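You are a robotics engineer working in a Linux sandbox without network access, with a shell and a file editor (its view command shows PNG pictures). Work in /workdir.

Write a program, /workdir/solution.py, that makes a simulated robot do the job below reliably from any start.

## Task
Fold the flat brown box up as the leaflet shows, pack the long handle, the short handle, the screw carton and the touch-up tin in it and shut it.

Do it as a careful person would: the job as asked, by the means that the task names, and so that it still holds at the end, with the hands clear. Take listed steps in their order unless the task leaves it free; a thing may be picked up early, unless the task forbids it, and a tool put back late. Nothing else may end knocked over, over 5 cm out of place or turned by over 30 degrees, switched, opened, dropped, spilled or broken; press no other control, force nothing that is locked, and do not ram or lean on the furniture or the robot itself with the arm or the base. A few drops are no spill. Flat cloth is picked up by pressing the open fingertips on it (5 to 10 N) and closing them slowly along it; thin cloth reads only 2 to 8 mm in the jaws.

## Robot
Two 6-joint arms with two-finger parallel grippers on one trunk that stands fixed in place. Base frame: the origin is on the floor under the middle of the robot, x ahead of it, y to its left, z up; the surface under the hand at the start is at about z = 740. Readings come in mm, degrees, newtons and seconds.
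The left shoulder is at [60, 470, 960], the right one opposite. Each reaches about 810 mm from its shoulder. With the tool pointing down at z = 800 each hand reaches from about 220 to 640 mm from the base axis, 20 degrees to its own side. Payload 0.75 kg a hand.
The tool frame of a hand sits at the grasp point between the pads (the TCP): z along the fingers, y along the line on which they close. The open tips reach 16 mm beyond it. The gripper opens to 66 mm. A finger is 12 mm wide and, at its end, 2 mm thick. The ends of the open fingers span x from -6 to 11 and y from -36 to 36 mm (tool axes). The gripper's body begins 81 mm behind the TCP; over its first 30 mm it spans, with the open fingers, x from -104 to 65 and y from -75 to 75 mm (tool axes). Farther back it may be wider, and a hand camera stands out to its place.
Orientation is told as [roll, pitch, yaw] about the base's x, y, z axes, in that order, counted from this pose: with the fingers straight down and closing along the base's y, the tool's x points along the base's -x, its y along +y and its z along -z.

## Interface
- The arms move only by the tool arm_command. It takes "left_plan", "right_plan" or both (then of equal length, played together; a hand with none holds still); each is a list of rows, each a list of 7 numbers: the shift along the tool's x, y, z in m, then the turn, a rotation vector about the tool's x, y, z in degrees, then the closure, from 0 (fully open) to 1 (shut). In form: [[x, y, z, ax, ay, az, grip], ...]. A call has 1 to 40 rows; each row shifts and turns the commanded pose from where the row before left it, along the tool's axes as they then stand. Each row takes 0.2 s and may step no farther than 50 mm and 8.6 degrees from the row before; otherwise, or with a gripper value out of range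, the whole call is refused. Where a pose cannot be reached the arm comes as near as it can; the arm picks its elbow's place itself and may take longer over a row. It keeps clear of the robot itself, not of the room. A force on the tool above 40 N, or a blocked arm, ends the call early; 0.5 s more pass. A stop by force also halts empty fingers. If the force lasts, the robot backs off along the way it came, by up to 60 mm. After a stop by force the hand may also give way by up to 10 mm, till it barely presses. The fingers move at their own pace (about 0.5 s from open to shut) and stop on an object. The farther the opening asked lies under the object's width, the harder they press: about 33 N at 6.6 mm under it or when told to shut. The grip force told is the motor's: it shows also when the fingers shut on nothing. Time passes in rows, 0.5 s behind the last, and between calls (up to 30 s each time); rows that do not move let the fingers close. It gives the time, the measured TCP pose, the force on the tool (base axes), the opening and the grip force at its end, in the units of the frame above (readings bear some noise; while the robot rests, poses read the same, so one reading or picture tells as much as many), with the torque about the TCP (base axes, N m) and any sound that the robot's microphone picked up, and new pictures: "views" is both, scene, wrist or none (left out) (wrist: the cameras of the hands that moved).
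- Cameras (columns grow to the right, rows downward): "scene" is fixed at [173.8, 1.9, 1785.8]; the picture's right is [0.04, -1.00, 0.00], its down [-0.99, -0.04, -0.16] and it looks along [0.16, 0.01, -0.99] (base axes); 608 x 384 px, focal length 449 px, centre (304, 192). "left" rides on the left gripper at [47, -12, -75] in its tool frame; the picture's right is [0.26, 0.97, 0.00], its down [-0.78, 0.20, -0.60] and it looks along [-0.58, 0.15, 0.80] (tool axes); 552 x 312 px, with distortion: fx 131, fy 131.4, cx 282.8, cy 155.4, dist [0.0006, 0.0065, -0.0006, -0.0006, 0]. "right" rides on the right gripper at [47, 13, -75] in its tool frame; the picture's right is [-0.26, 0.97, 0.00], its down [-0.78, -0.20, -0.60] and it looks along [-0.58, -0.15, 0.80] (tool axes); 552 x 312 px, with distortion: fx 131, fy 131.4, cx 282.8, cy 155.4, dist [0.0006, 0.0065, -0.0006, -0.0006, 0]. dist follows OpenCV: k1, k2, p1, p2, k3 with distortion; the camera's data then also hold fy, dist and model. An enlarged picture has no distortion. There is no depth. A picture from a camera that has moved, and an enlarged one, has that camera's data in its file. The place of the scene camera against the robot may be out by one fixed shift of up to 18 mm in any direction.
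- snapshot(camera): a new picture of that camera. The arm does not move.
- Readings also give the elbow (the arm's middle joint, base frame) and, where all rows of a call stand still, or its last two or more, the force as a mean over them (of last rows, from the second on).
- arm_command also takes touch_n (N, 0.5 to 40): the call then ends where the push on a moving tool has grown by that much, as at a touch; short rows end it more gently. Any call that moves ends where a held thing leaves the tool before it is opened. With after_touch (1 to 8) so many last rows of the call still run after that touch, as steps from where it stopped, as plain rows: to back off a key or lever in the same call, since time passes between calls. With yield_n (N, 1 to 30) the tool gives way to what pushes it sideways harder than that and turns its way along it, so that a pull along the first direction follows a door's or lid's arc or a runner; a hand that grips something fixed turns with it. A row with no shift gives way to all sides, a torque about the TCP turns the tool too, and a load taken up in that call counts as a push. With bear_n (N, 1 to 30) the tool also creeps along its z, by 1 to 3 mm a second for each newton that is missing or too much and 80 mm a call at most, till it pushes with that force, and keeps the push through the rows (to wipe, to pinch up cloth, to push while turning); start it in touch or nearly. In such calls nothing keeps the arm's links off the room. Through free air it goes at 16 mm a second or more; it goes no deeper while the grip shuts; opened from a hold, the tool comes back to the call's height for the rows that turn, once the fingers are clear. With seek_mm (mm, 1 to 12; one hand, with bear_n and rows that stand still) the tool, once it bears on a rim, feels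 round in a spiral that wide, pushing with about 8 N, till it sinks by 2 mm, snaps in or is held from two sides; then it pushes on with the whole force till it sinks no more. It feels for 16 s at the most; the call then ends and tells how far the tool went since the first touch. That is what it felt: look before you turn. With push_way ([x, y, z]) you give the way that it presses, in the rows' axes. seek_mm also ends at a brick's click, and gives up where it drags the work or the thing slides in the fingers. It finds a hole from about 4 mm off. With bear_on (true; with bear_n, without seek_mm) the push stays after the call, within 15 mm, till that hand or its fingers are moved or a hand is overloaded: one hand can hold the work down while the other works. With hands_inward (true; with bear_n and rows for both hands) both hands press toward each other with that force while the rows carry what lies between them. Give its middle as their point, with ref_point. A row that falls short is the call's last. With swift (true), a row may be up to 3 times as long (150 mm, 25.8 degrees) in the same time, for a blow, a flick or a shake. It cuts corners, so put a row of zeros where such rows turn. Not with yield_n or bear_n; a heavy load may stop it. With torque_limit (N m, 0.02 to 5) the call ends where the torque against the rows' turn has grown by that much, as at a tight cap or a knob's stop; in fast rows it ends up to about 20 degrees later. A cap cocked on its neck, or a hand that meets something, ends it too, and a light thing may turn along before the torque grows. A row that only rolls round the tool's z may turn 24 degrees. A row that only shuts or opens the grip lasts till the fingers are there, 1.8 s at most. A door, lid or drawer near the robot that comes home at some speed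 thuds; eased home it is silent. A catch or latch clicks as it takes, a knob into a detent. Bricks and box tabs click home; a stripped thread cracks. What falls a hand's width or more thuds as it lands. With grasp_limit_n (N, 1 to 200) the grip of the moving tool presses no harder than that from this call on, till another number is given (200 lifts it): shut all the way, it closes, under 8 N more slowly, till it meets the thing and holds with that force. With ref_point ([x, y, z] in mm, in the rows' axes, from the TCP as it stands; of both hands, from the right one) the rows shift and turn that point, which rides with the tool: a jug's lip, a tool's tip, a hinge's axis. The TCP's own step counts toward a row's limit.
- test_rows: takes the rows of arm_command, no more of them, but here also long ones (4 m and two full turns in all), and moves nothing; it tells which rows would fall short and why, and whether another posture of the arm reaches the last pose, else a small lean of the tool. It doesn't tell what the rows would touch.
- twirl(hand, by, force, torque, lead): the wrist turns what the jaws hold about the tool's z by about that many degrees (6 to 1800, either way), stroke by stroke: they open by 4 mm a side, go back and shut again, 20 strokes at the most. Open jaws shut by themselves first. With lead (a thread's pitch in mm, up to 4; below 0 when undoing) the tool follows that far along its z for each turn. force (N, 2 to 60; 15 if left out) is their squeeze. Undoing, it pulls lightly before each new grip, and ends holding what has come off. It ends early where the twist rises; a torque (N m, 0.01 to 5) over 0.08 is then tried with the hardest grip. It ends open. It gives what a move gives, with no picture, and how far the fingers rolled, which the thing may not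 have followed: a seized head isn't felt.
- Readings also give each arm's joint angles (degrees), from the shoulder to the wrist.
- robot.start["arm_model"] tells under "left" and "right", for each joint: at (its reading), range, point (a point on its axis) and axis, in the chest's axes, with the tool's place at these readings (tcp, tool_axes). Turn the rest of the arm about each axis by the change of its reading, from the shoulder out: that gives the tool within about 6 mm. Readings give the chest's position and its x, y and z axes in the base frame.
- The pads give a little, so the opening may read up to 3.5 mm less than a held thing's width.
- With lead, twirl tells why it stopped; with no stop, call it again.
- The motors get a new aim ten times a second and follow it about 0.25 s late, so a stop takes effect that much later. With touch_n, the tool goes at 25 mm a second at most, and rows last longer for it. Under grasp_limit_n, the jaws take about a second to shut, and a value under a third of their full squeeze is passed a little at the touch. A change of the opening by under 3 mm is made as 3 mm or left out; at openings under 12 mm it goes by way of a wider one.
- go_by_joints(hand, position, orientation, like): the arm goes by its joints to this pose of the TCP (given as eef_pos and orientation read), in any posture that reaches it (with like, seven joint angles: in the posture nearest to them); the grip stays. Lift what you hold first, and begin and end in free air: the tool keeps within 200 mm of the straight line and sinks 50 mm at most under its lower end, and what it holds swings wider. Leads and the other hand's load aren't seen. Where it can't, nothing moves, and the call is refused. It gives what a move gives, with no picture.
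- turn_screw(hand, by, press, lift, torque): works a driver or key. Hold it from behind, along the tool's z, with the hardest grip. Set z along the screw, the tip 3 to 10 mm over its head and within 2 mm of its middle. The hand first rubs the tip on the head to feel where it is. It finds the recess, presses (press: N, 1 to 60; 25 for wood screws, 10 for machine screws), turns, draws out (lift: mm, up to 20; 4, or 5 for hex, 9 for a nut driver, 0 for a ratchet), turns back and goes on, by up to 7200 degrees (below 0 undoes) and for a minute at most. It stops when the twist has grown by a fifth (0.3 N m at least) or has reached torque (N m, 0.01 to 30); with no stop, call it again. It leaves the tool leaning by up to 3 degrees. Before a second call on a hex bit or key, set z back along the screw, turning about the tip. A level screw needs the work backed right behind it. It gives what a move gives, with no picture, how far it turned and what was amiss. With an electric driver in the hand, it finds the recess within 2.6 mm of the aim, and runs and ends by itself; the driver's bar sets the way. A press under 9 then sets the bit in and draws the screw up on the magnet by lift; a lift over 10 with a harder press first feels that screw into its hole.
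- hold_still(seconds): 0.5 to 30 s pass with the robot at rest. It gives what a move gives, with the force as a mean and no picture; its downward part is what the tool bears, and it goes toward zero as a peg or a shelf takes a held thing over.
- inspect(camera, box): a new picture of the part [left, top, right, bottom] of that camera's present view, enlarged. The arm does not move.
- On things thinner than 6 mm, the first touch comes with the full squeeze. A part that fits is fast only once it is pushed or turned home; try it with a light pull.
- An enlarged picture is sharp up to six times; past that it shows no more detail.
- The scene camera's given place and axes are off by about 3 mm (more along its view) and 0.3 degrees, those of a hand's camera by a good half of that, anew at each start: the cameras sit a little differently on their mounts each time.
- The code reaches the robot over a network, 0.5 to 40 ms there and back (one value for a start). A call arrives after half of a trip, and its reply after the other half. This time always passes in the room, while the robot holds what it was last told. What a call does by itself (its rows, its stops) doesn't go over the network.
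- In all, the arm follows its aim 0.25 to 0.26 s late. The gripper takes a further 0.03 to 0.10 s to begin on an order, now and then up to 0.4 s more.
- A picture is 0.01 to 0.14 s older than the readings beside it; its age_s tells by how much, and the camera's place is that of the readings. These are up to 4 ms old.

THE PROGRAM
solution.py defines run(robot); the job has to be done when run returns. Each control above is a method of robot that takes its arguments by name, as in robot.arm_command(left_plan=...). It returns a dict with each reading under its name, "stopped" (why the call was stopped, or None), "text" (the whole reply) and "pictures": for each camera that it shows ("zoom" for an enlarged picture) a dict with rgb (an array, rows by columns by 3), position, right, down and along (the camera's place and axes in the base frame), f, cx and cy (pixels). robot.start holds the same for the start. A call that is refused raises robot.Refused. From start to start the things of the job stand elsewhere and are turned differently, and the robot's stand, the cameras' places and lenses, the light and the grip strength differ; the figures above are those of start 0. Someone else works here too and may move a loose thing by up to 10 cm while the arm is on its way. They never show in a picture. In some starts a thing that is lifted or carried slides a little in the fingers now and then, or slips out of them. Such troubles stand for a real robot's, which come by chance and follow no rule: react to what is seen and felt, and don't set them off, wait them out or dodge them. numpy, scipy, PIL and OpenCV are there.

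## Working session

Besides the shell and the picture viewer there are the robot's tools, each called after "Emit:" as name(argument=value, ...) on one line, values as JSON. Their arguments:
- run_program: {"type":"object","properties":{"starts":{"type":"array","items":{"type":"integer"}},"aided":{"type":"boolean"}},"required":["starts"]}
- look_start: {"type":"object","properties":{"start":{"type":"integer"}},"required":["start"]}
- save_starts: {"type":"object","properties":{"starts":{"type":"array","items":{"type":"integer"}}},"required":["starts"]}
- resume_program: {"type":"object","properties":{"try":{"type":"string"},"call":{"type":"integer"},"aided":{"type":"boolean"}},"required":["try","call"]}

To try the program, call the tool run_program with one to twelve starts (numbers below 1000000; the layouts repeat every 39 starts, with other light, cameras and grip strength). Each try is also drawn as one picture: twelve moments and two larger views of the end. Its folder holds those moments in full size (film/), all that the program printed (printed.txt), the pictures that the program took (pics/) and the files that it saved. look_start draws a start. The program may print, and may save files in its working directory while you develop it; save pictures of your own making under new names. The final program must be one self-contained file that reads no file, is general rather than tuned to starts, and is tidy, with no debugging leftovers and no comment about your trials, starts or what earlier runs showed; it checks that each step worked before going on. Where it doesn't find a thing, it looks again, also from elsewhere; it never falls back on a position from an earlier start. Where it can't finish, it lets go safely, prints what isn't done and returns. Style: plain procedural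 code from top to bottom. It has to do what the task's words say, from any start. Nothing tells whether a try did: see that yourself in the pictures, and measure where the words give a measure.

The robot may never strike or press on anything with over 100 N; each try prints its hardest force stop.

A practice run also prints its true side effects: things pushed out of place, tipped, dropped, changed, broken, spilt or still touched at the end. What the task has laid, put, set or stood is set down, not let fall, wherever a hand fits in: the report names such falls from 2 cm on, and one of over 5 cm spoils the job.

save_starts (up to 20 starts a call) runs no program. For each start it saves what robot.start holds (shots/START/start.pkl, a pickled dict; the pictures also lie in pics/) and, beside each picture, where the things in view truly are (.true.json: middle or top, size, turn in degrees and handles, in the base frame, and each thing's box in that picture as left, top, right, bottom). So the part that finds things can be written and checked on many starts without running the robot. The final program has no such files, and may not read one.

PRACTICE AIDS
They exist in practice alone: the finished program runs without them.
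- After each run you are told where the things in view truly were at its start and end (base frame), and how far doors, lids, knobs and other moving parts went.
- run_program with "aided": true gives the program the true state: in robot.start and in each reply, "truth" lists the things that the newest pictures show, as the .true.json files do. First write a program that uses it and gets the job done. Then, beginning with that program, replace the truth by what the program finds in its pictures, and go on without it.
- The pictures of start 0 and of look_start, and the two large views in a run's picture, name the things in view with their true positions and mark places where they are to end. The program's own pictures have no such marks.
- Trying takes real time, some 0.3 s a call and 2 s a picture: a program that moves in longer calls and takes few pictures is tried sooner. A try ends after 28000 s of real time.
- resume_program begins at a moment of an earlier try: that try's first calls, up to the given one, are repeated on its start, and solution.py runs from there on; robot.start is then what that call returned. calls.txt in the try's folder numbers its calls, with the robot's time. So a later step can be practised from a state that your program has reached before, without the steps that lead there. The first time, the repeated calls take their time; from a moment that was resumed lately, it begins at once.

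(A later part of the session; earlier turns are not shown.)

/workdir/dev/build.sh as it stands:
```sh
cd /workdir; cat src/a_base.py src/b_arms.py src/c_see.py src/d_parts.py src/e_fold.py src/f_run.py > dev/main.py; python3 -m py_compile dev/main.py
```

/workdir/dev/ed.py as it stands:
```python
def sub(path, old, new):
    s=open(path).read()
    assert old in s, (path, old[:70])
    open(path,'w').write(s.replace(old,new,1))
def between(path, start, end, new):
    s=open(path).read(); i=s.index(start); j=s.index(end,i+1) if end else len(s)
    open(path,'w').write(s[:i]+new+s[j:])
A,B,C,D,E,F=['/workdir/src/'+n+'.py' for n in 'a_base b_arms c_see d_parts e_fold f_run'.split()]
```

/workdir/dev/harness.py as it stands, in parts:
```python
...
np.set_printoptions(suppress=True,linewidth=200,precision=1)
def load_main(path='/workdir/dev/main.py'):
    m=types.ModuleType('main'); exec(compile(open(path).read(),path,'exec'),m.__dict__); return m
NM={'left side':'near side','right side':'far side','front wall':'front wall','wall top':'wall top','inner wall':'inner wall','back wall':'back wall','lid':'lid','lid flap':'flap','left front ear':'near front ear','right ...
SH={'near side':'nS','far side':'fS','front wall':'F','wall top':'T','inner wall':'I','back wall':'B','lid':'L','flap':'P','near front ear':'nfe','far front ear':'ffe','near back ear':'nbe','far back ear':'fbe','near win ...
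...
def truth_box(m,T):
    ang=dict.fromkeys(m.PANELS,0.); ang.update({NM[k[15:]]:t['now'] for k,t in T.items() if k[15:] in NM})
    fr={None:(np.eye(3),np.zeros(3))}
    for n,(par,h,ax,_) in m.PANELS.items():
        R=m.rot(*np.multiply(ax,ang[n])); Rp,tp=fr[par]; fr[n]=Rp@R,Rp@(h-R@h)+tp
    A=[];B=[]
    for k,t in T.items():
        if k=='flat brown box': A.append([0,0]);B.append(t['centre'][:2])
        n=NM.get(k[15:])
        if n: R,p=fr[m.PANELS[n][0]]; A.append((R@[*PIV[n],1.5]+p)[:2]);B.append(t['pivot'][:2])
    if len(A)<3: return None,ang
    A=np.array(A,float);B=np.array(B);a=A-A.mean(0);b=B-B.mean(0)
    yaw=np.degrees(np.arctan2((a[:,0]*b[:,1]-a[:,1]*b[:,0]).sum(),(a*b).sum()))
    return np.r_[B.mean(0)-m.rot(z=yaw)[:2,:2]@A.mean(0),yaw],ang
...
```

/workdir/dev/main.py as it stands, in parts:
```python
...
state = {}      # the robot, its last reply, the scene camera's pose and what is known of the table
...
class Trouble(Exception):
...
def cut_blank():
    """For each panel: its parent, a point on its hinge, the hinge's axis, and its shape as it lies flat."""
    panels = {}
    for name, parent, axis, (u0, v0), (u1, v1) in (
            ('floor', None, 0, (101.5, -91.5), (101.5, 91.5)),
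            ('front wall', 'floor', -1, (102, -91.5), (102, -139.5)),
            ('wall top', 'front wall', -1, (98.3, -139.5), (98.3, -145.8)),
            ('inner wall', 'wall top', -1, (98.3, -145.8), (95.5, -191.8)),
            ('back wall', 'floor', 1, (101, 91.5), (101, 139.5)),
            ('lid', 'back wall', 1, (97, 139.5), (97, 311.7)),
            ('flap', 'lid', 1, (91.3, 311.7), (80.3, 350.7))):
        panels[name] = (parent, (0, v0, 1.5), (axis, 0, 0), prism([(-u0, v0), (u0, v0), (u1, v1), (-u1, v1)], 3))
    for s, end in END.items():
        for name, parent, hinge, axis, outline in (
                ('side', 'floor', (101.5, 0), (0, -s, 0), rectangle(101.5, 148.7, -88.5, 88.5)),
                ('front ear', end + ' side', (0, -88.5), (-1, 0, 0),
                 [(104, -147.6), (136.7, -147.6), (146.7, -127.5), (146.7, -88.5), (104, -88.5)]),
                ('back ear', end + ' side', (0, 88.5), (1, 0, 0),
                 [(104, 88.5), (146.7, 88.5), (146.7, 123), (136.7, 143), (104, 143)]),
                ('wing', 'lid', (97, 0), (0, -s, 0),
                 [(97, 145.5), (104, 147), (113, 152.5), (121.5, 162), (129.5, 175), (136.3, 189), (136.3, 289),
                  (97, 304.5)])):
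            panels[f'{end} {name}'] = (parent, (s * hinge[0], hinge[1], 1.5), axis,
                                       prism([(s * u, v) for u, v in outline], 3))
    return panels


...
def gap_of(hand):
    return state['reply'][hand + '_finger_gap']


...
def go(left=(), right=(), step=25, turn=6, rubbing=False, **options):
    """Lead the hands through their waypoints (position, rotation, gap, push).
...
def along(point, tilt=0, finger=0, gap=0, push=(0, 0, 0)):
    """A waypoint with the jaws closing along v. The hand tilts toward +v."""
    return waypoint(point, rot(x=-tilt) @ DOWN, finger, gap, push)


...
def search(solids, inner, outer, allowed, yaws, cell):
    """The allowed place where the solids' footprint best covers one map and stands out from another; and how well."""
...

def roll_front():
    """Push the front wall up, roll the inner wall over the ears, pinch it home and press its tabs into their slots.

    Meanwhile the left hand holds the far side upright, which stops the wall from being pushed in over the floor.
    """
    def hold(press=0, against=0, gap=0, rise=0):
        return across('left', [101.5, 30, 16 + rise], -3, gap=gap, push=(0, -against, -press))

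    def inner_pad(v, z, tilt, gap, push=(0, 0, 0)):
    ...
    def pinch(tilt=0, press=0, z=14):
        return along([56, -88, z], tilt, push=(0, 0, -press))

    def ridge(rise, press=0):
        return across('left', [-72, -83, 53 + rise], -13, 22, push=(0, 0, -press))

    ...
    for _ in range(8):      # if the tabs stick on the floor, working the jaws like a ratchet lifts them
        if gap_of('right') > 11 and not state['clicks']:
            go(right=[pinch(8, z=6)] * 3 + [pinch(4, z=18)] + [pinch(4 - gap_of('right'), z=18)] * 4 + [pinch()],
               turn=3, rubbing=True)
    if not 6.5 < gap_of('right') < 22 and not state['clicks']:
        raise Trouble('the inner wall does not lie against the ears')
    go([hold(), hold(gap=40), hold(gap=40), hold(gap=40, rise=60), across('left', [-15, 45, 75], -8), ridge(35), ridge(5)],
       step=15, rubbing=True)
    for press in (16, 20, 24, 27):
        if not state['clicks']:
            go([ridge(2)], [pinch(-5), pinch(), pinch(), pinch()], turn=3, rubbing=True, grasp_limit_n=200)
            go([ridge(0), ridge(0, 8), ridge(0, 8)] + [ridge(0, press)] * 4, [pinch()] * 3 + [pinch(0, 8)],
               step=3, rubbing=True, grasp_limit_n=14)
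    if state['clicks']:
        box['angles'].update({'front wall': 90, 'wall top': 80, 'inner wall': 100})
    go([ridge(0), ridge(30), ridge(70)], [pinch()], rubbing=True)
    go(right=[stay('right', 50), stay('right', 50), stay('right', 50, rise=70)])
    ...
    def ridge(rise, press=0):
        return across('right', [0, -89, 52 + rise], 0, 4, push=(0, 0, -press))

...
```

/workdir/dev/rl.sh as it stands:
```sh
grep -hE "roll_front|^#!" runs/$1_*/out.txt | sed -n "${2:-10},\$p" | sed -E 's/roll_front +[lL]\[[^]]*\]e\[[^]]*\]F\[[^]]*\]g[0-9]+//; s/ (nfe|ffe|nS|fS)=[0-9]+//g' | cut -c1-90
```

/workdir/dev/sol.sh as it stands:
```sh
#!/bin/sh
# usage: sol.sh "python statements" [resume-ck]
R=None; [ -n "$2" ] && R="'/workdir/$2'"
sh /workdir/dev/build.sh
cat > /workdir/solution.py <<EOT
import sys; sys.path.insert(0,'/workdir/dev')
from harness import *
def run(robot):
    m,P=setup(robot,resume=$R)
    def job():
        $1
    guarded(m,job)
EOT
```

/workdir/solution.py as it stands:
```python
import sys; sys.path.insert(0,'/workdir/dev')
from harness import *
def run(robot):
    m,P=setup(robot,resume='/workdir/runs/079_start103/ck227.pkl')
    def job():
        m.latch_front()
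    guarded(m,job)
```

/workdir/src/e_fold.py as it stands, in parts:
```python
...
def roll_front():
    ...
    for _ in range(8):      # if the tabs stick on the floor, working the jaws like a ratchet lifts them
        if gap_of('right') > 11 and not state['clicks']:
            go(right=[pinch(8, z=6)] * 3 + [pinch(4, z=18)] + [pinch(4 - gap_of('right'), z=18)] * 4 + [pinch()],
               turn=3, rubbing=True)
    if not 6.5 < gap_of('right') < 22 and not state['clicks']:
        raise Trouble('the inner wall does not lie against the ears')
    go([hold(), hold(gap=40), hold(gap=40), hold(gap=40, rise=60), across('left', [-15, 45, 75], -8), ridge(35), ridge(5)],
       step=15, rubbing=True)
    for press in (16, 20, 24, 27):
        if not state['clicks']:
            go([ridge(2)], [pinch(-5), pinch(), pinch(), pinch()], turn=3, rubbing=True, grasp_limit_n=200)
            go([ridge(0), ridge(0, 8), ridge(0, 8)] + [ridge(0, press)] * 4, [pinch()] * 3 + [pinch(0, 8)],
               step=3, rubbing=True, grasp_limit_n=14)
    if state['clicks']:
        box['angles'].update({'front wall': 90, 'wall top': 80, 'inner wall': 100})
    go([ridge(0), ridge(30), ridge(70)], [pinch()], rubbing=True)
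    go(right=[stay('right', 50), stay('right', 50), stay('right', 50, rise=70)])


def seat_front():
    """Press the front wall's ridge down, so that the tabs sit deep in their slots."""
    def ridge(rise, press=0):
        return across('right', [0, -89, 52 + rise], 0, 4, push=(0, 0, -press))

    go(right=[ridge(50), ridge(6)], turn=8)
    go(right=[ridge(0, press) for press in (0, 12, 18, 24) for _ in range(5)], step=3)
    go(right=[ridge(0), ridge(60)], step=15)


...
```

```bash
cd /workdir && cut -c1-210 runs/082_start103/out.txt | grep -v -E 'let_go|swing|stand_back' | sed -n '51,$p' | sed -E 's/ (nfe|ffe|nS|fS)=[0-9]+//g' | cut -c1-150; echo; for r in runs/079_* runs/074_* runs/069_*; do echo $r $(grep -B12 -m1 'click' $r/out.txt | grep -oE ' T=[0-9]+' | tr -d ' \n'); done
```

```text
290 roll_front  L[99 30 34]e[-2 0 1]F[3 -1 4]g43 R[61 -143 67]e[2 -2 -1]F[-7 -4 4]g64 
291 roll_front  L[99 30 33]e[-2 1 -1]F[4 -1 20]g2 R[60 -125 67]e[1 -1 -0]F[-6 -4 5]g64
292 roll_front  L[99 30 32]e[-2 1 -1]F[-7 7 18]g2 R[58 -96 75]e[-1 1 -1]F[-6 -6 4]g64 F=87
293 roll_front  L[99 30 32]e[-2 0 -1]F[-7 11 18]g2 R[54 -91 58]e[-5 -1 -12]F[-2 -4 -5]g53 F=80
294 roll_front  L[99 30 32]e[-2 0 -1]F[-7 11 18]g2 R[55 -83 53]e[-4 -2 -12]F[-10 -9 3]g50 F=77
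295 roll_front  L[99 30 32]e[-2 0 -1]F[-5 1 19]g2 R[54 -79 51]e[-5 -2 -11]F[-10 -11 3]g48 F=78 I=75
296 roll_front  L[99 30 32]e[-2 0 -1]F[-4 2 20]g2 R[54 -77 44]e[-5 -3 -12]F[-10 -9 4]g41 F=81 T=45 I=84
297 roll_front  L[99 30 32]e[-1 0 -1]F[-4 -0 20]g2 R[55 -77 40]e[-4 -1 -8]F[-2 -0 4]g37 F=83 T=40 I=94
298 roll_front  L[99 30 32]e[-1 0 -1]F[-4 1 21]g2 R[55 -77 39]e[-4 1 -3]F[-13 -12 3]g32 F=85 I=100
299 roll_front  L[99 30 32]e[-1 1 -1]F[-5 2 20]g2 R[57 -78 38]e[-2 3 1]F[-12 -12 3]g25 F=88 T=52
#! 300 roll_front  L[100 30 32]e[-1 1 -1]F[-2 2 1]g2 R[57 -82 37]e[-2 7 5]F[-6 -5 1]g15 F=89 T=58 I=111 stopped in row 4 (right hand): the held thing 
301 roll_front  L[100 31 32]e[-1 1 -2]F[-4 2 20]g2 R[58 -84 37]e[-1 5 5]F[13 18 5]g8 T=61 I=119
302 roll_front  l[100 31 32]e[-1 1 -2]F[-4 3 21]g2 R[58 -84 37]e[-1 4 7]F[-3 -1 8]g8 
303 roll_front  L[-78 -82 72]e[-2 3 -3]F[1 -2 4]g0 r[58 -84 37]e[-1 4 7]F[-6 -3 8]g8 
304 roll_front  L[-78 -81 68]e[-2 3 -5]F[-4 7 5]g0 R[59 -86 37]e[0 2 7]F[-10 -10 8]g8 
305 roll_front  L[-77 -81 67]e[-1 3 -3]F[1 1 24]g0 R[59 -86 36]e[0 2 6]F[-8 -9 18]g8 T=63 I=116
306 roll_front  L[-77 -83 71]e[-1 1 -1]F[-0 2 -5]g0 R[61 -87 36]e[2 1 6]F[-12 -13 9]g8 
307 roll_front  L[-76 -84 68]e[-0 1 -2]F[-1 2 28]g0 R[61 -86 36]e[2 2 6]F[6 6 20]g8 T=68 I=112
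308 roll_front  L[-79 -85 70]e[-3 -0 -3]F[0 1 -5]g0 R[61 -88 36]e[2 0 6]F[-11 -14 6]g8 
#! 309 roll_front  L[-76 -86 70]e[-0 -1 -1]F[0 -0 1]g0 R[61 -88 36]e[2 0 6]F[-7 -8 0]g8 T=70 I=110 stopped in row 8 (left hand): the force on the tool
#! roll_front: stopped in row 8 (left hand): the force on the tool passed its limit at 43 N (the readings are from after the stop); the commanded pose
# 324 look_at_box 2s [402.8 39.8 0.0] err[-0.6 -4.2 -0.8] nS88/86 fS88/86 F53/55 T40/60 I71/48 nfe86/74 ffe82/62 sure 0.91
325 roll_front  L[99 29 32]e[-1 -0 -2]F[-2 2 3]g45 R[60 -143 67]e[1 -2 -0]F[-7 -3 5]g66
326 roll_front  L[100 29 32]e[-1 -0 -2]F[-3 3 19]g2 R[61 -125 66]e[2 -1 -1]F[-8 -5 5]g66
327 roll_front  L[100 29 32]e[-1 -1 -2]F[-1 4 20]g2 R[58 -95 75]e[-1 2 -1]F[-8 -7 5]g66 F=87
328 roll_front  L[100 29 32]e[-1 -1 -2]F[-4 10 17]g2 R[54 -91 57]e[-5 -1 -12]F[0 -4 -5]g51 F=81
329 roll_front  L[100 29 32]e[-1 -1 -2]F[-3 8 16]g2 R[53 -84 54]e[-6 -4 -12]F[-9 -10 3]g48 F=75
330 roll_front  L[100 29 32]e[-1 -1 -2]F[-2 -1 21]g2 R[54 -78 51]e[-5 -2 -11]F[-9 -9 4]g48 F=79 I=74
331 roll_front  L[100 29 32]e[-1 -1 -2]F[3 -4 20]g2 R[55 -76 45]e[-4 -3 -11]F[-6 -6 5]g42 F=80 T=45 I=82
332 roll_front  L[100 29 32]e[-1 -1 -2]F[4 -5 19]g2 R[55 -77 39]e[-4 -1 -9]F[4 5 5]g40 F=83 I=91
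#! 333 roll_front  L[99 29 32]e[-1 -1 -2]F[-4 2 2]g2 R[56 -78 39]e[-3 -0 -3]F[-7 -7 -1]g33 F=85 T=47 I=95 stopped in row 6 (right hand): the held thin
334 roll_front  L[100 29 32]e[-1 -1 -2]F[-1 -0 19]g2 R[59 -77 41]e[-0 0 -1]F[-12 -11 2]g31 I=93
335 roll_front  L[100 29 32]e[-1 -1 -2]F[-3 0 20]g2 R[59 -79 37]e[0 2 -0]F[-11 -12 4]g24 F=88 T=52 I=102
336 roll_front  L[100 29 32]e[-1 -1 -2]F[-2 -0 20]g2 R[59 -84 35]e[0 5 3]F[14 18 -1]g8 F=90 T=59 I=120
337 roll_front  l[100 29 32]e[-1 -1 -2]F[-2 2 21]g2 R[59 -84 35]e[0 4 5]F[-0 2 2]g8 
338 roll_front  L[-78 -83 72]e[-2 2 -4]F[1 -1 4]g0 r[61 -84 36]e[2 4 6]F[1 1 1]g8 
339 roll_front  L[-78 -83 69]e[-2 1 -4]F[-0 1 5]g0 R[60 -86 35]e[1 2 5]F[-10 -10 6]g8 
340 roll_front  L[-78 -83 68]e[-2 1 -3]F[-0 1 24]g0 R[61 -86 34]e[2 2 4]F[4 3 16]g8 T=69 I=111
341 roll_front  L[-80 -85 69]e[-4 -0 -3]F[1 -2 -6]g0 R[60 -87 34]e[1 1 4]F[-12 -11 6]g8 
342 roll_front  L[-79 -85 68]e[-3 -0 -3]F[0 -1 32]g0 R[61 -87 34]e[2 1 4]F[8 8 22]g8 T=71 I=109
343 roll_front  L[-80 -84 69]e[-4 0 -4]F[0 -0 -4]g0 R[60 -87 34]e[1 1 4]F[-11 -14 7]g8 
344 roll_front  L[-78 -84 68]e[-2 0 -2]F[2 -4 34]g0 R[61 -88 33]e[2 0 3]F[-4 -5 17]g8 
345 roll_front  L[-80 -82 69]e[-4 2 -4]F[-0 1 -5]g0 R[61 -88 32]e[2 -0 2]F[-12 -12 6]g9 T=82 I=99 heard: click, click
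346 roll_front  L[-79 -82 65]e[-3 3 -5]F[1 -0 36]g0 R[61 -88 31]e[2 -0 1]F[7 6 15]g9 T=87 I=93
347 roll_front  L[-80 -83 135]e[-4 1 -6]F[0 0 -5]g0 R[60 -88 32]e[1 0 2]F[-4 -5 -2]g9 T=89 I=91
348 roll_front  l[-80 -83 136]e[-4 1 -4]F[-1 -1 -5]g0 R[58 -88 95]e[-2 0 -5]F[-0 -1 -4]g50 T=88
# 355 look_at_box 2s [401.8 37.2 -0.0] err[-1.5 -3.3 -0.4] fS92/92 F89/92 T88/80 I92/100 nfe90/80 ffe90/58 sure 0.97
356 seat_front  l[2 234 233]e[1 1 -5]F[6 -2 1]g66 R[-3 -82 72]e[-3 0 -2]F[2 1 2]g22 
#! 357 seat_front  l[1 235 234]e[0 1 -4]F[0 0 -0]g66 R[-4 -81 66]e[-4 1 -2]F[1 1 0]g0  stopped in row 21 (right hand): the force on the tool passed it
#! seat_front: stopped in row 21 (right hand): the force on the tool passed its limit at 40 N (the readings are from after the stop); the commanded po
# 368 look_at_box 1s [404.8 37.2 0.2] err[-1.3 -3.8 -0.4] I92/98 nfe90/80 ffe90/62 sure 0.98

runs/079_start101 T=79T=96T=92T=82T=70T=73T=91
runs/079_start103
runs/079_start107 T=51T=57T=62T=64T=66T=70T=84
runs/079_start87 T=34T=60T=65T=73T=70T=72T=98T=69T=91
runs/079_start92 T=61T=68T=64T=48T=72T=74T=80T=75T=87
runs/079_start99 T=8T=34T=62T=59T=67T=65T=52T=84T=90T=93T=74T=80
runs/074_start40 T=80T=95T=97T=91T=85T=79T=71T=79T=91
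runs/074_start48
runs/074_start53
runs/074_start55 T=63T=70T=78T=90T=97T=94T=69T=71T=84
runs/074_start60 T=60T=69T=67T=64T=96T=70T=72T=90
runs/074_start61 T=74T=69T=98T=95T=70T=71T=89
runs/069_start10 T=54T=57T=54T=48T=44T=61T=70T=80
runs/069_start18 T=95T=93T=82T=70T=92
runs/069_start30 T=70T=72T=82T=80T=78T=75T=72T=70T=80
runs/069_start37 T=95T=93T=86T=74T=88
runs/069_start5 T=80T=86T=89T=92T=86T=76T=70T=72T=82
runs/069_start8 T=76T=95T=93T=83T=73T=90
```

```bash
cd /workdir && python3 - <<'EOF'
import glob,re
for r in sorted(glob.glob('runs/0[67]*_start*'))+sorted(glob.glob('runs/08*')):
    try: L=open(r+'/out.txt').read().split('\n')
    except: continue
    if r<'runs/069': continue
    L=[l for l in L if 'roll_front' in l and 'L[' in l.upper()]
    for i,l in enumerate(L):
        if 'click' in l:
            # count calls since the ridge approach
            j=i; seq=[]
            while j>=0 and i-j<10:
                m=re.search(r'[lL]\[(-?\d+) (-?\d+) (-?\d+)\]e\[[^]]*\]F\[\S+ \S+ (\S+)\]',L[j]); 
                if int(m.group(1))>-50: break
                seq.append(m.group(4)+('/T'+re.search(r' T=(\d+)',L[j]).group(1) if ' T=' in L[j] else '')); j-=1
            print(r[5:],seq[::-1] or 'before ridge: '+l[-40:])
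EOF
```

```text
069_start10 ['4', '3', '22/T70', '-6', '28/T80']
069_start18 ['2', '2/T82', '17', '-5/T70', '30', '-4', '32/T92']
069_start30 ['2', '3', '21/T80', '-4']
069_start37 ['4', '3/T74', '20', '-4', '23/T88']
069_start5 ['3', '3/T72', '22/T82']
069_start8 ['3', '3/T83', '21', '-5/T73', '23/T90']
070_start18 ['2', '4/T82', '20', '-5/T70', '30', '-4/T72', '31/T95']
072_start18 before ridge: 18 15]g10 T=80 I=101 heard: click, click
073_start10 ['4/T64', '6', '26/T83']
074_start40 ['3', '3', '20/T91']
074_start55 ['3/T71', '5', '23/T84']
074_start60 ['2', '4/T72', '20/T90']
074_start61 ['3/T71', '6', '22/T89']
079_start101 ['2', '7/T73', '23/T91']
079_start107 ['2', '3', '24/T84']
079_start87 ['2', '3', '22/T91']
079_start92 ['3', '7', '23/T87']
079_start99 before ridge:  -15 7]g9 I=100 T=80 heard: click, click
080_start107 ['4', '6', '24/T90']
081_start103 ['3/T59', '6', '27/T69', '-5', '27/T71', '-4', '32/T85']
082_start103 ['4', '5', '24/T69', '-6', '32/T71', '-4', '34', '-5/T82']
```

```bash
cd /workdir && cat > dev/x83.py <<'EOF'
import inspect,re
def make(m,P,tail):
    src=open('/workdir/dev/main.py').read()
    s=src[src.index('def roll_front'):src.index('    for press in (16, 20, 24, 27)')]
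    def show(tag):
        T=P.T; g=lambda n:T['flat brown box '+n]['now']
        print('##',tag,'F%.1f T%.1f I%.1f sum%.1f'%(g('front wall'),g('wall top'),g('inner wall'),g('front wall')+g('wall top')+g('inner wall')),'ears %.1f %.1f'%(g('left front ear'),g('right front ear')),'gap',m.gap_of('right'),'grip',m.state['reply']['right_grasp_force'],'clicks',m.state['clicks'])
    m.show=show
    exec(s+tail,m.__dict__)
    m.roll_front()
TAIL='''
    show('start')
    def pg(tilt=0,press=0,gap=0): return along([56, -88, 14], tilt, gap=gap, push=(0, 0, -press))
    go([ridge(2)], [pinch(-5), pinch(), pinch(), pinch()], turn=3, rubbing=True, grasp_limit_n=200); show('hard')
    for press in (12,18,24):
        go([ridge(0,press)]*5, [pinch(0,8)], step=3, rubbing=True, grasp_limit_n=200); show(f'hard press {press}')
    go([ridge(0,24)]*8, [pinch(0,8)], step=3, rubbing=True, grasp_limit_n=200); show('hard press more')
    for tilt in (-4,-8,0,4,8,0):
        go([ridge(0,20)]*3, [pinch(tilt,8)], turn=2, rubbing=True); show(f'tilt {tilt}')
    go([ridge(0,20)]*8, [pinch(0,8)], step=3, rubbing=True, grasp_limit_n=14); show('light')
    go([ridge(0,20)]*8, [pinch(0,0)], step=3, rubbing=True, grasp_limit_n=6); show('6N')
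    go([ridge(0,20)]*4, [pg(0,0,13)], step=3, rubbing=True, grasp_limit_n=200); show('gap 13')
    go([ridge(0,10)]*4, [pg(0,0,13)], step=3, rubbing=True, grasp_limit_n=200); show('gap 13, 10N')
    go([ridge(0,20)]*6, [pg(0,0,0)], step=3, rubbing=True, grasp_limit_n=200); show('closed')
'''
EOF
sh dev/sol.sh "import x83; x83.make(m,P,x83.TAIL)" runs/079_start103/ck227.pkl
```

```text
(no output)
```

Emit:
resume_program(try="079_start103", call=227, aided=true)

```text
start 103: the program ran to its end; ended at 577 s after 30 calls; force stops 0; side effects: order box front is still touched; order box roll is still touched; order box inner is still touched; picture: runs/083_start103/film.png
truly, at the start (base frame, mm): flat brown box middle [417.0, 227.0, 741.0], turned -16.0 degrees; long handle middle [321.0, -147.0, 748.0], turned 75.0 degrees; flat brown box inside top [417.0, 229.0, 743.0], turned -16.0 degrees; short handle middle [445.0, -88.0, 748.0], turned -141.0 degrees; screw carton middle [577.0, -134.0, 750.0], turned -175.0 degrees; touch-up tin middle [428.0, -287.0, 751.0], turned 18.0 degrees; flat brown box front wall middle [385.0, 115.0, 741.0], turned to -0.0 degrees (shut 90.0, open 0.0); flat brown box wall top middle [378.0, 89.0, 741.0], turned to -0.0 degrees (shut 90.0, open 0.0); flat brown box left side middle [296.0, 261.0, 741.0], turned to 0.0 degrees (shut 90.0, open 0.0); flat brown box left front ear middle [264.0, 148.0, 741.0], turned to -0.0 degrees (shut 90.0, open 0.0); flat brown box inner wall middle [371.0, 63.0, 741.0], turned to 0.0 degrees (shut 90.0, open 0.0); flat brown box right side middle [537.0, 193.0, 741.0], turned to 0.0 degrees (shut 90.0, open 0.0); flat brown box right front ear middle [506.0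, 80.0, 741.0], turned to -0.0 degrees (shut 90.0, open 0.0); flat brown box back wall middle [448.0, 338.0, 741.0], turned to -0.0 degrees (shut 90.0, open 0.0); flat brown box left back ear middle [327.0, 372.0, 741.0], turned to 0.0 degrees (shut 90.0, open 0.0); flat brown box right back ear middle [568.0, 304.0, 741.0], turned to 0.0 degrees (shut 90.0, open 0.0)
truly, at the end (base frame, mm): flat brown box middle [386.0, 64.0, 742.0], turned 4.0 degrees; long handle middle [410.0, -221.0, 748.0], turned -180.0 degrees; flat brown box inside top [386.0, 66.0, 743.0], turned 4.0 degrees; short handle middle [280.0, -254.0, 748.0], turned -90.0 degrees; screw carton middle [352.0, -291.0, 750.0], turned 0.0 degrees; touch-up tin middle [428.0, -287.0, 751.0], turned 18.0 degrees; flat brown box right front ear middle [464.0, -19.0, 765.0], turned to 89.6 degrees (shut 90.0, open 0.0); flat brown box left front ear middle [320.0, -29.0, 766.0], turned to 89.6 degrees (shut 90.0, open 0.0); flat brown box front wall middle [393.0, -28.0, 766.0], turned to 89.5 degrees (shut 90.0, open 0.0); flat brown box inner wall middle [392.0, -21.0, 766.0], turned to 89.0 degrees (shut 90.0, open 0.0); flat brown box wall top middle [392.0, -24.0, 790.0], turned to 91.6 degrees (shut 90.0, open 0.0); flat brown box left side middle [285.0, 57.0, 766.0], turned to 89.4 degrees (shut 90.0, open 0.0); flat brown box right side middle [487.0, 71.0, 766.0], turned to 91.6 degrees (shut 90.0, open 0.0); flat brown box left back ear middle [305.0, 148.0, 766.0], turned to 86.7 degrees (shut 90.0, open 0.0); flat brown box right back ear middle [454.0, 161.0, 765.0], turned to 82.1 degrees (shut 90.0, open 0.0); flat brown box back wall middle [378.0, 179.0, 742.0], turned to 2.2 degrees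 (shut 90.0, open 0.0)
truly, parts that move: flat brown box front wall turns from 90 (shut) to 0 (open) degrees: -0 at the start, -0 to 90.5 on the way, 89.5 at the end; flat brown box wall top turns from 90 (shut) to 0 (open) degrees: -0 at the start, -0 to 91.6 on the way, 91.6 at the end; flat brown box left side turns from 90 (shut) to 0 (open) degrees: 0 at the start, 0 to 89.4 on the way, 89.4 at the end; flat brown box left front ear turns from 90 (shut) to 0 (open) degrees: -0 at the start, -0 to 93.1 on the way, 89.6 at the end; flat brown box inner wall turns from 90 (shut) to 0 (open) degrees: 0 at the start, 0 to 119.3 on the way, 89 at the end; flat brown box right side turns from 90 (shut) to 0 (open) degrees: 0 at the start, 0 to 91.9 on the way, 91.6 at the end; flat brown box right front ear turns from 90 (shut) to 0 (open) degrees: -0 at the start, -0 to 90 on the way, 89.6 at the end; flat brown box back wall turns from 90 (shut) to 0 (open) degrees: -0 at the start, -0 to 2.2 on the way, 2.2 at the end
```

```bash
cd /workdir && sed -n '13,$p' runs/083_start103/out.txt | sed -E 's/ (nfe|ffe|nS|fS)=[0-9]+//g' | cut -c1-150
```

```text
240  l[101 29 33]e[0 -1 -1]F[2 -2 23]g2 R[61 -84 33]e[-1 4 2]F[-13 -12 6]g8 
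241  L[-78 -84 72]e[-2 0 -4]F[1 -0 4]g0 r[62 -84 33]e[-1 4 2]F[-9 -9 6]g8 
## start F90.5 T60.2 I119.3 sum270.0 ears 90.0 90.0 gap 8.4 grip 13.6 clicks 0
242  L[-78 -84 69]e[-2 0 -3]F[2 -1 5]g0 R[61 -86 32]e[-1 2 2]F[-5 -4 8]g8 
## hard F90.5 T60.3 I119.2 sum270.0 ears 90.0 90.0 gap 8.4 grip 13.4 clicks 0
243  L[-77 -84 68]e[-1 0 -2]F[-3 5 19]g0 R[62 -86 31]e[-1 2 1]F[8 10 18]g9 T=69 I=111
## hard press 12 F90.0 T69.2 I110.8 sum270.0 ears 89.6 89.6 gap 8.7 grip 14.3 clicks 0
244  L[-77 -84 68]e[-1 0 -3]F[1 1 26]g0 R[62 -86 31]e[-1 2 0]F[6 8 18]g9 T=71 I=109
## hard press 18 F89.9 T71.0 I109.2 sum270.1 ears 89.6 89.6 gap 8.7 grip 14.1 clicks 0
245  L[-77 -84 67]e[-1 1 -4]F[1 1 35]g0 R[62 -86 30]e[-1 2 -1]F[4 5 16]g8 T=82 I=99 heard: click, click
## hard press 24 F89.7 T81.6 I99.0 sum270.3 ears 89.6 89.6 gap 8.4 grip 32.8 clicks 2
246  L[-77 -84 67]e[-1 1 -4]F[0 2 34]g0 R[62 -86 30]e[-1 2 -1]F[2 3 15]g8 
## hard press more F89.6 T82.0 I98.5 sum270.1 ears 89.6 89.6 gap 8.4 grip 32.6 clicks 2
247  L[-78 -84 67]e[-2 0 -4]F[0 -1 20]g0 R[62 -88 29]e[3 1 -1]F[16 18 9]g9 
## tilt -4 F89.6 T82.5 I98.0 sum270.1 ears 89.6 89.6 gap 8.7 grip 32.6 clicks 2
248  L[-79 -84 66]e[-3 -0 -4]F[2 -2 19]g0 R[61 -92 30]e[2 -1 -0]F[13 15 4]g9 
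## tilt -8 F89.6 T82.6 I98.0 sum270.2 ears 89.6 89.6 gap 8.7 grip 33.2 clicks 2
249  L[-78 -82 65]e[-2 2 -5]F[-1 5 27]g0 R[61 -90 29]e[-1 -2 -2]F[-14 -17 17]g8 T=87 I=94
## tilt 0 F89.5 T86.6 I94.0 sum270.1 ears 89.6 89.6 gap 8.4 grip 33.7 clicks 2
250  L[-78 -82 65]e[-2 3 -6]F[-1 4 26]g0 R[60 -89 28]e[-1 -2 -3]F[6 7 18]g9 T=89 I=92
## tilt 4 F89.8 T89.0 I91.7 sum270.5 ears 89.6 89.6 gap 8.7 grip 33.2 clicks 2
251  L[-78 -81 65]e[-2 3 -6]F[-1 5 25]g0 R[60 -88 28]e[0 -2 -4]F[-9 -15 16]g10 T=91 I=90
## tilt 8 F90.5 T90.8 I89.9 sum271.2 ears 90.0 89.9 gap 9.5 grip 32.5 clicks 2
252  L[-78 -82 65]e[-2 3 -6]F[-0 2 24]g0 R[62 -90 27]e[-1 -2 -3]F[-2 -0 4]g8 
## tilt 0 F89.9 T90.9 I89.7 sum270.5 ears 89.6 89.6 gap 8.4 grip 33.2 clicks 2
253  L[-78 -82 65]e[-2 3 -6]F[-0 3 22]g0 R[62 -90 27]e[-1 -2 -3]F[9 12 6]g9 
## light F89.8 T91.0 I89.6 sum270.4 ears 89.6 89.6 gap 8.7 grip 14.0 clicks 2
254  L[-79 -82 65]e[-3 2 -5]F[-1 3 25]g0 R[62 -89 30]e[-0 -1 -1]F[-9 -9 -6]g9 
## 6N F89.5 T91.4 I89.1 sum270.0 ears 89.6 89.6 gap 9.1 grip 7.6 clicks 2
255  L[-79 -82 65]e[-3 2 -6]F[0 1 21]g0 R[65 -88 32]e[2 -0 2]F[-3 -3 -2]g13 I=88
## gap 13 F89.5 T91.6 I88.2 sum269.3 ears 89.6 89.6 gap 12.9 grip 0.0 clicks 2
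256  L[-79 -83 65]e[-3 2 -5]F[-1 2 1]g0 R[65 -88 33]e[2 -0 2]F[-1 -1 -2]g13 
## gap 13, 10N F89.4 T91.5 I87.6 sum268.5 ears 89.6 89.6 gap 12.9 grip 0.1 clicks 2
257  L[-78 -82 65]e[-2 2 -6]F[-3 4 28]g0 R[65 -88 33]e[3 -0 2]F[10 9 0]g8 
## closed F89.5 T91.6 I89.0 sum270.1 ears 89.6 89.6 gap 8.4 grip 33.0 clicks 2
```

```bash
cd /workdir && sed -i "s/g{r\[h+'_finger_gap'\]:.0f}\"/g{r[h+'_finger_gap']:.0f}\"+(f\"\/{r[h+'_grasp_force']:.0f}\" if r[h+'_grasp_force']>2 and r[h+'_finger_gap']>1 else '')/" dev/harness.py && grep -n "finger_gap" dev/harness.py && cat >> dev/x83.py <<'EOF'
TAIL2='''
    show('start')
    def pg(tilt=0,press=0,gap=0): return along([56, -88, 14], tilt, gap=gap, push=(0, 0, -press))
    go([ridge(2)], [pinch(-5), pinch(), pinch(), pinch()], turn=3, rubbing=True, grasp_limit_n=200); show('hard')
    go([ridge(0), ridge(0, 8), ridge(0, 8)] + [ridge(0, 14)] * 4, [pinch()] * 3 + [pinch(0, 8)], step=3, rubbing=True, grasp_limit_n=14); show('light press')
    for k in range(3):
        go([ridge(0,14)]*3, [pinch(-6,4)], turn=3, rubbing=True, grasp_limit_n=14); show('light -6')
        go([ridge(0,14)]*4, [pinch(-6,4)], turn=3, rubbing=True, grasp_limit_n=200); show('hard')
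        for tilt in (0,6):
            go([ridge(0,14)]*3, [pinch(tilt,8)], turn=3, rubbing=True); show(f'tilt {tilt}')
'''
EOF
sh dev/sol.sh "import x83; x83.make(m,P,x83.TAIL2)" runs/079_start103/ck227.pkl
```

```text
41:                        t+=f" {h[0].upper() if h+'_plan' in kw else h[0]}{f(m.relative(m.box['place'],p))}e{f(m.lag_of(h))}F{f(r[h+'_ft_force'])}g{r[h+'_finger_gap']:.0f}"+(f"/{r[h+'_grasp_force']:.0f}" if r[h+'_grasp_force']>2 and r[h+'_finger_gap']>1 else '')
```

Emit:
resume_program(try="079_start103", call=227, aided=true)

```text
start 103: the program ran to its end; ended at 571 s after 28 calls; force stops 0; side effects: order box front is still touched; order box roll is still touched; order box inner is still touched; picture: runs/084_start103/film.png
truly, at the start (base frame, mm): flat brown box middle [417.0, 227.0, 741.0], turned -16.0 degrees; long handle middle [321.0, -147.0, 748.0], turned 75.0 degrees; flat brown box inside top [417.0, 229.0, 743.0], turned -16.0 degrees; short handle middle [445.0, -88.0, 748.0], turned -141.0 degrees; screw carton middle [577.0, -134.0, 750.0], turned -175.0 degrees; touch-up tin middle [428.0, -287.0, 751.0], turned 18.0 degrees; flat brown box front wall middle [385.0, 115.0, 741.0], turned to -0.0 degrees (shut 90.0, open 0.0); flat brown box wall top middle [378.0, 89.0, 741.0], turned to -0.0 degrees (shut 90.0, open 0.0); flat brown box left side middle [296.0, 261.0, 741.0], turned to 0.0 degrees (shut 90.0, open 0.0); flat brown box left front ear middle [264.0, 148.0, 741.0], turned to -0.0 degrees (shut 90.0, open 0.0); flat brown box inner wall middle [371.0, 63.0, 741.0], turned to 0.0 degrees (shut 90.0, open 0.0); flat brown box right side middle [537.0, 193.0, 741.0], turned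 to 0.0 degrees (shut 90.0, open 0.0); flat brown box right front ear middle [506.0, 80.0, 741.0], turned to -0.0 degrees (shut 90.0, open 0.0); flat brown box back wall middle [448.0, 338.0, 741.0], turned to -0.0 degrees (shut 90.0, open 0.0); flat brown box left back ear middle [327.0, 372.0, 741.0], turned to 0.0 degrees (shut 90.0, open 0.0); flat brown box right back ear middle [568.0, 304.0, 741.0], turned to 0.0 degrees (shut 90.0, open 0.0)
truly, at the end (base frame, mm): flat brown box middle [391.0, 63.0, 741.0], turned 2.0 degrees; long handle middle [410.0, -221.0, 748.0], turned -180.0 degrees; flat brown box inside top [391.0, 65.0, 743.0], turned 2.0 degrees; short handle middle [280.0, -254.0, 748.0], turned -90.0 degrees; screw carton middle [352.0, -291.0, 750.0], turned 0.0 degrees; touch-up tin middle [428.0, -287.0, 751.0], turned 18.0 degrees; flat brown box right front ear middle [467.0, -22.0, 765.0], turned to 89.9 degrees (shut 90.0, open 0.0); flat brown box left front ear middle [322.0, -28.0, 766.0], turned to 90.0 degrees (shut 90.0, open 0.0); flat brown box inner wall middle [395.0, -22.0, 766.0], turned to 94.3 degrees (shut 90.0, open 0.0); flat brown box front wall middle [395.0, -28.0, 766.0], turned to 90.5 degrees (shut 90.0, open 0.0); flat brown box wall top middle [395.0, -25.0, 790.0], turned to 86.3 degrees (shut 90.0, open 0.0); flat brown box left side middle [290.0, 59.0, 766.0], turned to 89.1 degrees (shut 90.0, open 0.0); flat brown box right side middle [492.0, 67.0, 766.0], turned to 91.6 degrees (shut 90.0, open 0.0); flat brown box left back ear middle [313.0, 150.0, 766.0], turned to 86.7 degrees (shut 90.0, open 0.0); flat brown box right back ear middle [462.0, 158.0, 765.0], turned to 82.1 degrees (shut 90.0,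 open 0.0); flat brown box back wall middle [387.0, 179.0, 742.0], turned to 2.1 degrees (shut 90.0, open 0.0)
truly, parts that move: flat brown box front wall turns from 90 (shut) to 0 (open) degrees: -0 at the start, -0 to 90.5 on the way, 90.5 at the end; flat brown box wall top turns from 90 (shut) to 0 (open) degrees: -0 at the start, -0 to 86.3 on the way, 86.3 at the end; flat brown box left side turns from 90 (shut) to 0 (open) degrees: 0 at the start, 0 to 89.1 on the way, 89.1 at the end; flat brown box left front ear turns from 90 (shut) to 0 (open) degrees: -0 at the start, -0 to 93.6 on the way, 90 at the end; flat brown box inner wall turns from 90 (shut) to 0 (open) degrees: 0 at the start, 0 to 120.3 on the way, 94.3 at the end; flat brown box right side turns from 90 (shut) to 0 (open) degrees: 0 at the start, 0 to 91.9 on the way, 91.6 at the end; flat brown box right front ear turns from 90 (shut) to 0 (open) degrees: -0 at the start, -0 to 90 on the way, 89.9 at the end; flat brown box back wall turns from 90 (shut) to 0 (open) degrees: -0 at the start, -0 to 2.2 on the way, 2.1 at the end
```

```bash
cd /workdir && sed -n '9,$p' runs/084_start103/out.txt | sed -E 's/ (nfe|ffe|nS|fS)=[0-9]+//g' | cut -c1-150
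```

```text
#! 236  L[101 29 33]e[0 -0 -1]F[-2 0 2]g2/33 R[57 -76 44]e[-2 1 2]F[-8 -7 2]g33 I=81 stopped in row 6 (right hand): the held thing left the tool; the 
237  L[101 30 33]e[1 0 -1]F[6 -4 22]g2/33 R[60 -78 39]e[1 -0 -3]F[-10 -10 6]g33 T=54 I=89
238  L[101 30 33]e[1 0 -1]F[7 -6 22]g2/33 R[59 -78 37]e[-4 3 -0]F[-6 -6 4]g26/2 I=99
239  L[101 30 33]e[1 1 -1]F[9 -6 21]g2/33 R[60 -83 35]e[-3 5 2]F[-8 -5 5]g8/23 F=90 T=59 I=120
240  l[101 31 33]e[1 1 -1]F[8 -5 22]g2/33 R[60 -83 35]e[-3 5 4]F[-12 -10 8]g8/23 
241  L[-78 -84 72]e[-2 0 -4]F[1 -2 2]g0 r[60 -83 35]e[-2 5 4]F[-12 -10 7]g8/23 
## start F90.5 T59.5 I119.9 sum269.9 ears 90.0 90.0 gap 8.0 grip 22.9 clicks 0
242  L[-78 -83 68]e[-2 2 -4]F[2 0 7]g0 R[61 -86 35]e[-1 2 4]F[-14 -16 9]g8/23 
## hard F90.5 T59.7 I119.7 sum269.9 ears 90.0 90.0 gap 8.4 grip 22.9 clicks 0
243  L[-77 -83 68]e[-1 2 -2]F[-0 4 25]g0 R[61 -86 34]e[-1 2 4]F[4 4 21]g8/23 T=61 I=119
## light press F90.5 T60.8 I118.7 sum270.0 ears 90.0 90.0 gap 8.4 grip 22.8 clicks 0
244  L[-77 -84 68]e[-1 0 -2]F[-1 2 23]g0 R[61 -88 34]e[2 1 4]F[7 7 1]g9/14 
## light -6 F90.4 T61.8 I117.8 sum270.0 ears 89.9 89.9 gap 9.1 grip 14.3 clicks 0
245  L[-77 -84 68]e[-1 0 -2]F[0 -0 21]g0 R[61 -89 34]e[2 1 4]F[11 12 3]g9/33 T=63 I=117
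## hard F90.4 T62.9 I116.8 sum270.1 ears 89.8 89.8 gap 8.7 grip 33.0 clicks 0
246  L[-77 -83 67]e[-1 1 -3]F[-3 8 25]g0 R[61 -88 33]e[-1 0 3]F[-13 -16 20]g8/33 T=67 I=113
## tilt 0 F90.2 T66.6 I113.3 sum270.1 ears 89.7 89.7 gap 8.0 grip 33.4 clicks 0
247  L[-77 -83 67]e[-1 2 -3]F[-1 6 25]g0 R[60 -86 33]e[-0 0 1]F[6 8 22]g9/33 T=69 I=111
## tilt 6 F90.1 T69.3 I110.8 sum270.2 ears 89.7 89.7 gap 8.7 grip 32.8 clicks 0
248  L[-78 -83 67]e[-2 1 -3]F[-1 3 22]g0 R[62 -89 31]e[3 0 1]F[15 17 2]g9/14 
## light -6 F90.0 T70.0 I110.1 sum270.1 ears 89.6 89.6 gap 9.1 grip 14.3 clicks 0
249  L[-78 -83 67]e[-2 1 -3]F[-0 2 21]g0 R[62 -90 31]e[3 0 1]F[11 12 1]g9/33 
## hard F89.9 T70.6 I109.6 sum270.1 ears 89.6 89.6 gap 8.7 grip 32.7 clicks 0
250  L[-77 -83 67]e[-1 1 -3]F[-2 5 26]g0 R[61 -89 31]e[-1 -1 0]F[-12 -14 18]g8/33 T=72 I=109
## tilt 0 F89.9 T71.5 I108.7 sum270.1 ears 89.6 89.6 gap 8.4 grip 32.7 clicks 0
251  L[-77 -82 67]e[-1 2 -4]F[-2 5 24]g0 R[60 -87 30]e[-0 -1 -1]F[-5 -6 19]g9/33 T=76 I=104
## tilt 6 F90.5 T76.5 I103.9 sum270.9 ears 90.0 89.9 gap 8.7 grip 33.1 clicks 0
252  L[-78 -83 66]e[-2 1 -4]F[-1 1 22]g0 R[62 -91 28]e[3 -1 -2]F[13 13 -1]g10/15 T=81 I=100 heard: click, click
## light -6 F89.6 T80.9 I99.6 sum270.1 ears 89.6 89.6 gap 9.5 grip 14.8 clicks 2
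253  L[-78 -83 66]e[-2 1 -4]F[0 1 21]g0 R[62 -91 28]e[3 -2 -2]F[15 15 1]g9/33 
## hard F89.6 T81.4 I99.1 sum270.1 ears 89.6 89.6 gap 8.7 grip 33.3 clicks 2
254  L[-77 -83 66]e[-1 2 -5]F[-1 5 24]g0 R[61 -91 28]e[-1 -3 -3]F[-14 -17 17]g8/34 T=84 I=97
## tilt 0 F89.9 T83.9 I96.6 sum270.4 ears 89.8 89.6 gap 8.4 grip 34.0 clicks 2
255  L[-77 -82 66]e[-1 2 -5]F[-2 4 24]g0 R[60 -89 27]e[-0 -3 -4]F[0 0 18]g9/34 T=86 I=94
## tilt 6 F90.5 T86.3 I94.3 sum271.1 ears 90.0 89.9 gap 9.1 grip 33.6 clicks 2
```

```bash
cd /workdir && cat > /tmp/e.py <<'EOF'
from ed import *
between(E,"    for press in (16, 20, 24, 27):","    if state['clicks']:\n        box['angles'].update({'front wall': 90",'''    for press in (16, 20, 22, 22):
        if not state['clicks']:
            go([ridge(2)], [pinch(-5), pinch(), pinch(), pinch()], turn=3, rubbing=True, grasp_limit_n=200)
            go([ridge(0), ridge(0, 8), ridge(0, 8)] + [ridge(0, press)] * 4, [pinch()] * 3 + [pinch(0, 8)],
               step=3, rubbing=True, grasp_limit_n=14)
        for tilts, limit in (((-6, -6), 14), ((-6, -6, -6, 0, 6, 6, 6), 200), ((0, 0, 0), 14)):
            if not state['clicks']:     # the ratchet worked the other way drags the inner wall down
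                go([ridge(0, press - 2)], [pinch(tilt, 6) for tilt in tilts], turn=3, rubbing=True, grasp_limit_n=limit)
''')
sub(E,"for press in (0, 12, 18, 24) for _ in range(5)]","for press in (0, 12, 18, 22) for _ in range(5)]")
EOF
PYTHONPATH=dev python3 /tmp/e.py; sh dev/sol.sh "m.latch_front()" runs/079_start103/ck227.pkl
```

```text
(no output)
```

Emit:
resume_program(try="079_start103", call=227, aided=true)

```text
start 103: the program ran to its end; ended at 592 s after 41 calls; force stops 0; side effects: none; picture: runs/085_start103/film.png
truly, at the start (base frame, mm): flat brown box middle [417.0, 227.0, 741.0], turned -16.0 degrees; long handle middle [321.0, -147.0, 748.0], turned 75.0 degrees; flat brown box inside top [417.0, 229.0, 743.0], turned -16.0 degrees; short handle middle [445.0, -88.0, 748.0], turned -141.0 degrees; screw carton middle [577.0, -134.0, 750.0], turned -175.0 degrees; touch-up tin middle [428.0, -287.0, 751.0], turned 18.0 degrees; flat brown box front wall middle [385.0, 115.0, 741.0], turned to -0.0 degrees (shut 90.0, open 0.0); flat brown box wall top middle [378.0, 89.0, 741.0], turned to -0.0 degrees (shut 90.0, open 0.0); flat brown box left side middle [296.0, 261.0, 741.0], turned to 0.0 degrees (shut 90.0, open 0.0); flat brown box left front ear middle [264.0, 148.0, 741.0], turned to -0.0 degrees (shut 90.0, open 0.0); flat brown box inner wall middle [371.0, 63.0, 741.0], turned to 0.0 degrees (shut 90.0, open 0.0); flat brown box right side middle [537.0, 193.0, 741.0], turned to 0.0 degrees (shut 90.0, open 0.0); flat brown box right front ear middle [506.0, 80.0, 741.0], turned to -0.0 degrees (shut 90.0, open 0.0); flat brown box back wall middle [448.0, 338.0, 741.0], turned to -0.0 degrees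 (shut 90.0, open 0.0); flat brown box left back ear middle [327.0, 372.0, 741.0], turned to 0.0 degrees (shut 90.0, open 0.0); flat brown box right back ear middle [568.0, 304.0, 741.0], turned to 0.0 degrees (shut 90.0, open 0.0)
truly, at the end (base frame, mm): flat brown box middle [394.0, 64.0, 741.0], turned 3.0 degrees; long handle middle [410.0, -221.0, 748.0], turned -180.0 degrees; flat brown box inside top [393.0, 66.0, 743.0], turned 3.0 degrees; short handle middle [280.0, -254.0, 748.0], turned -90.0 degrees; screw carton middle [352.0, -291.0, 750.0], turned 0.0 degrees; touch-up tin middle [428.0, -287.0, 751.0], turned 18.0 degrees; flat brown box wall top middle [399.0, -24.0, 790.0], turned to 84.6 degrees (shut 90.0, open 0.0); flat brown box front wall middle [399.0, -28.0, 766.0], turned to 89.4 degrees (shut 90.0, open 0.0); flat brown box inner wall middle [398.0, -21.0, 767.0], turned to 94.5 degrees (shut 90.0, open 0.0); flat brown box lid middle [381.0, 290.0, 743.0], turned to -2.0 degrees (shut 90.0, open 0.0); flat brown box left front ear middle [326.0, -28.0, 766.0], turned to 89.6 degrees (shut 90.0, open 0.0); flat brown box right front ear middle [470.0, -20.0, 765.0], turned to 89.6 degrees (shut 90.0, open 0.0); flat brown box lid flap middle [374.0, 396.0, 743.0], turned to 0.3 degrees (shut 90.0, open 0.0); flat brown box right lid wing middle [496.0, 300.0, 744.0], turned to 1.3 degrees (shut 90.0, open 0.0); flat brown box back wall middle [387.0, 180.0, 742.0], turned to 2.0 degrees (shut 90.0, open 0.0); flat brown box right back ear middle [462.0, 160.0, 765.0], turned to 82.1 degrees (shut 90.0, open 0.0)
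truly, parts that move: flat brown box front wall turns from 90 (shut) to 0 (open) degrees: -0 at the start, -0 to 90.6 on the way, 89.4 at the end; flat brown box wall top turns from 90 (shut) to 0 (open) degrees: -0 at the start, -0 to 84.6 on the way, 84.6 at the end; flat brown box left side turns from 90 (shut) to 0 (open) degrees: 0 at the start, 0 to 89 on the way, 89 at the end; flat brown box left front ear turns from 90 (shut) to 0 (open) degrees: -0 at the start, -0 to 92 on the way, 89.6 at the end; flat brown box inner wall turns from 90 (shut) to 0 (open) degrees: 0 at the start, 0 to 121 on the way, 94.5 at the end; flat brown box right side turns from 90 (shut) to 0 (open) degrees: 0 at the start, 0 to 92 on the way, 91.6 at the end; flat brown box right front ear turns from 90 (shut) to 0 (open) degrees: -0 at the start, -0 to 90 on the way, 89.6 at the end; flat brown box back wall turns from 90 (shut) to 0 (open) degrees: -0 at the start, -0 to 2.2 on the way, 2 at the end
```

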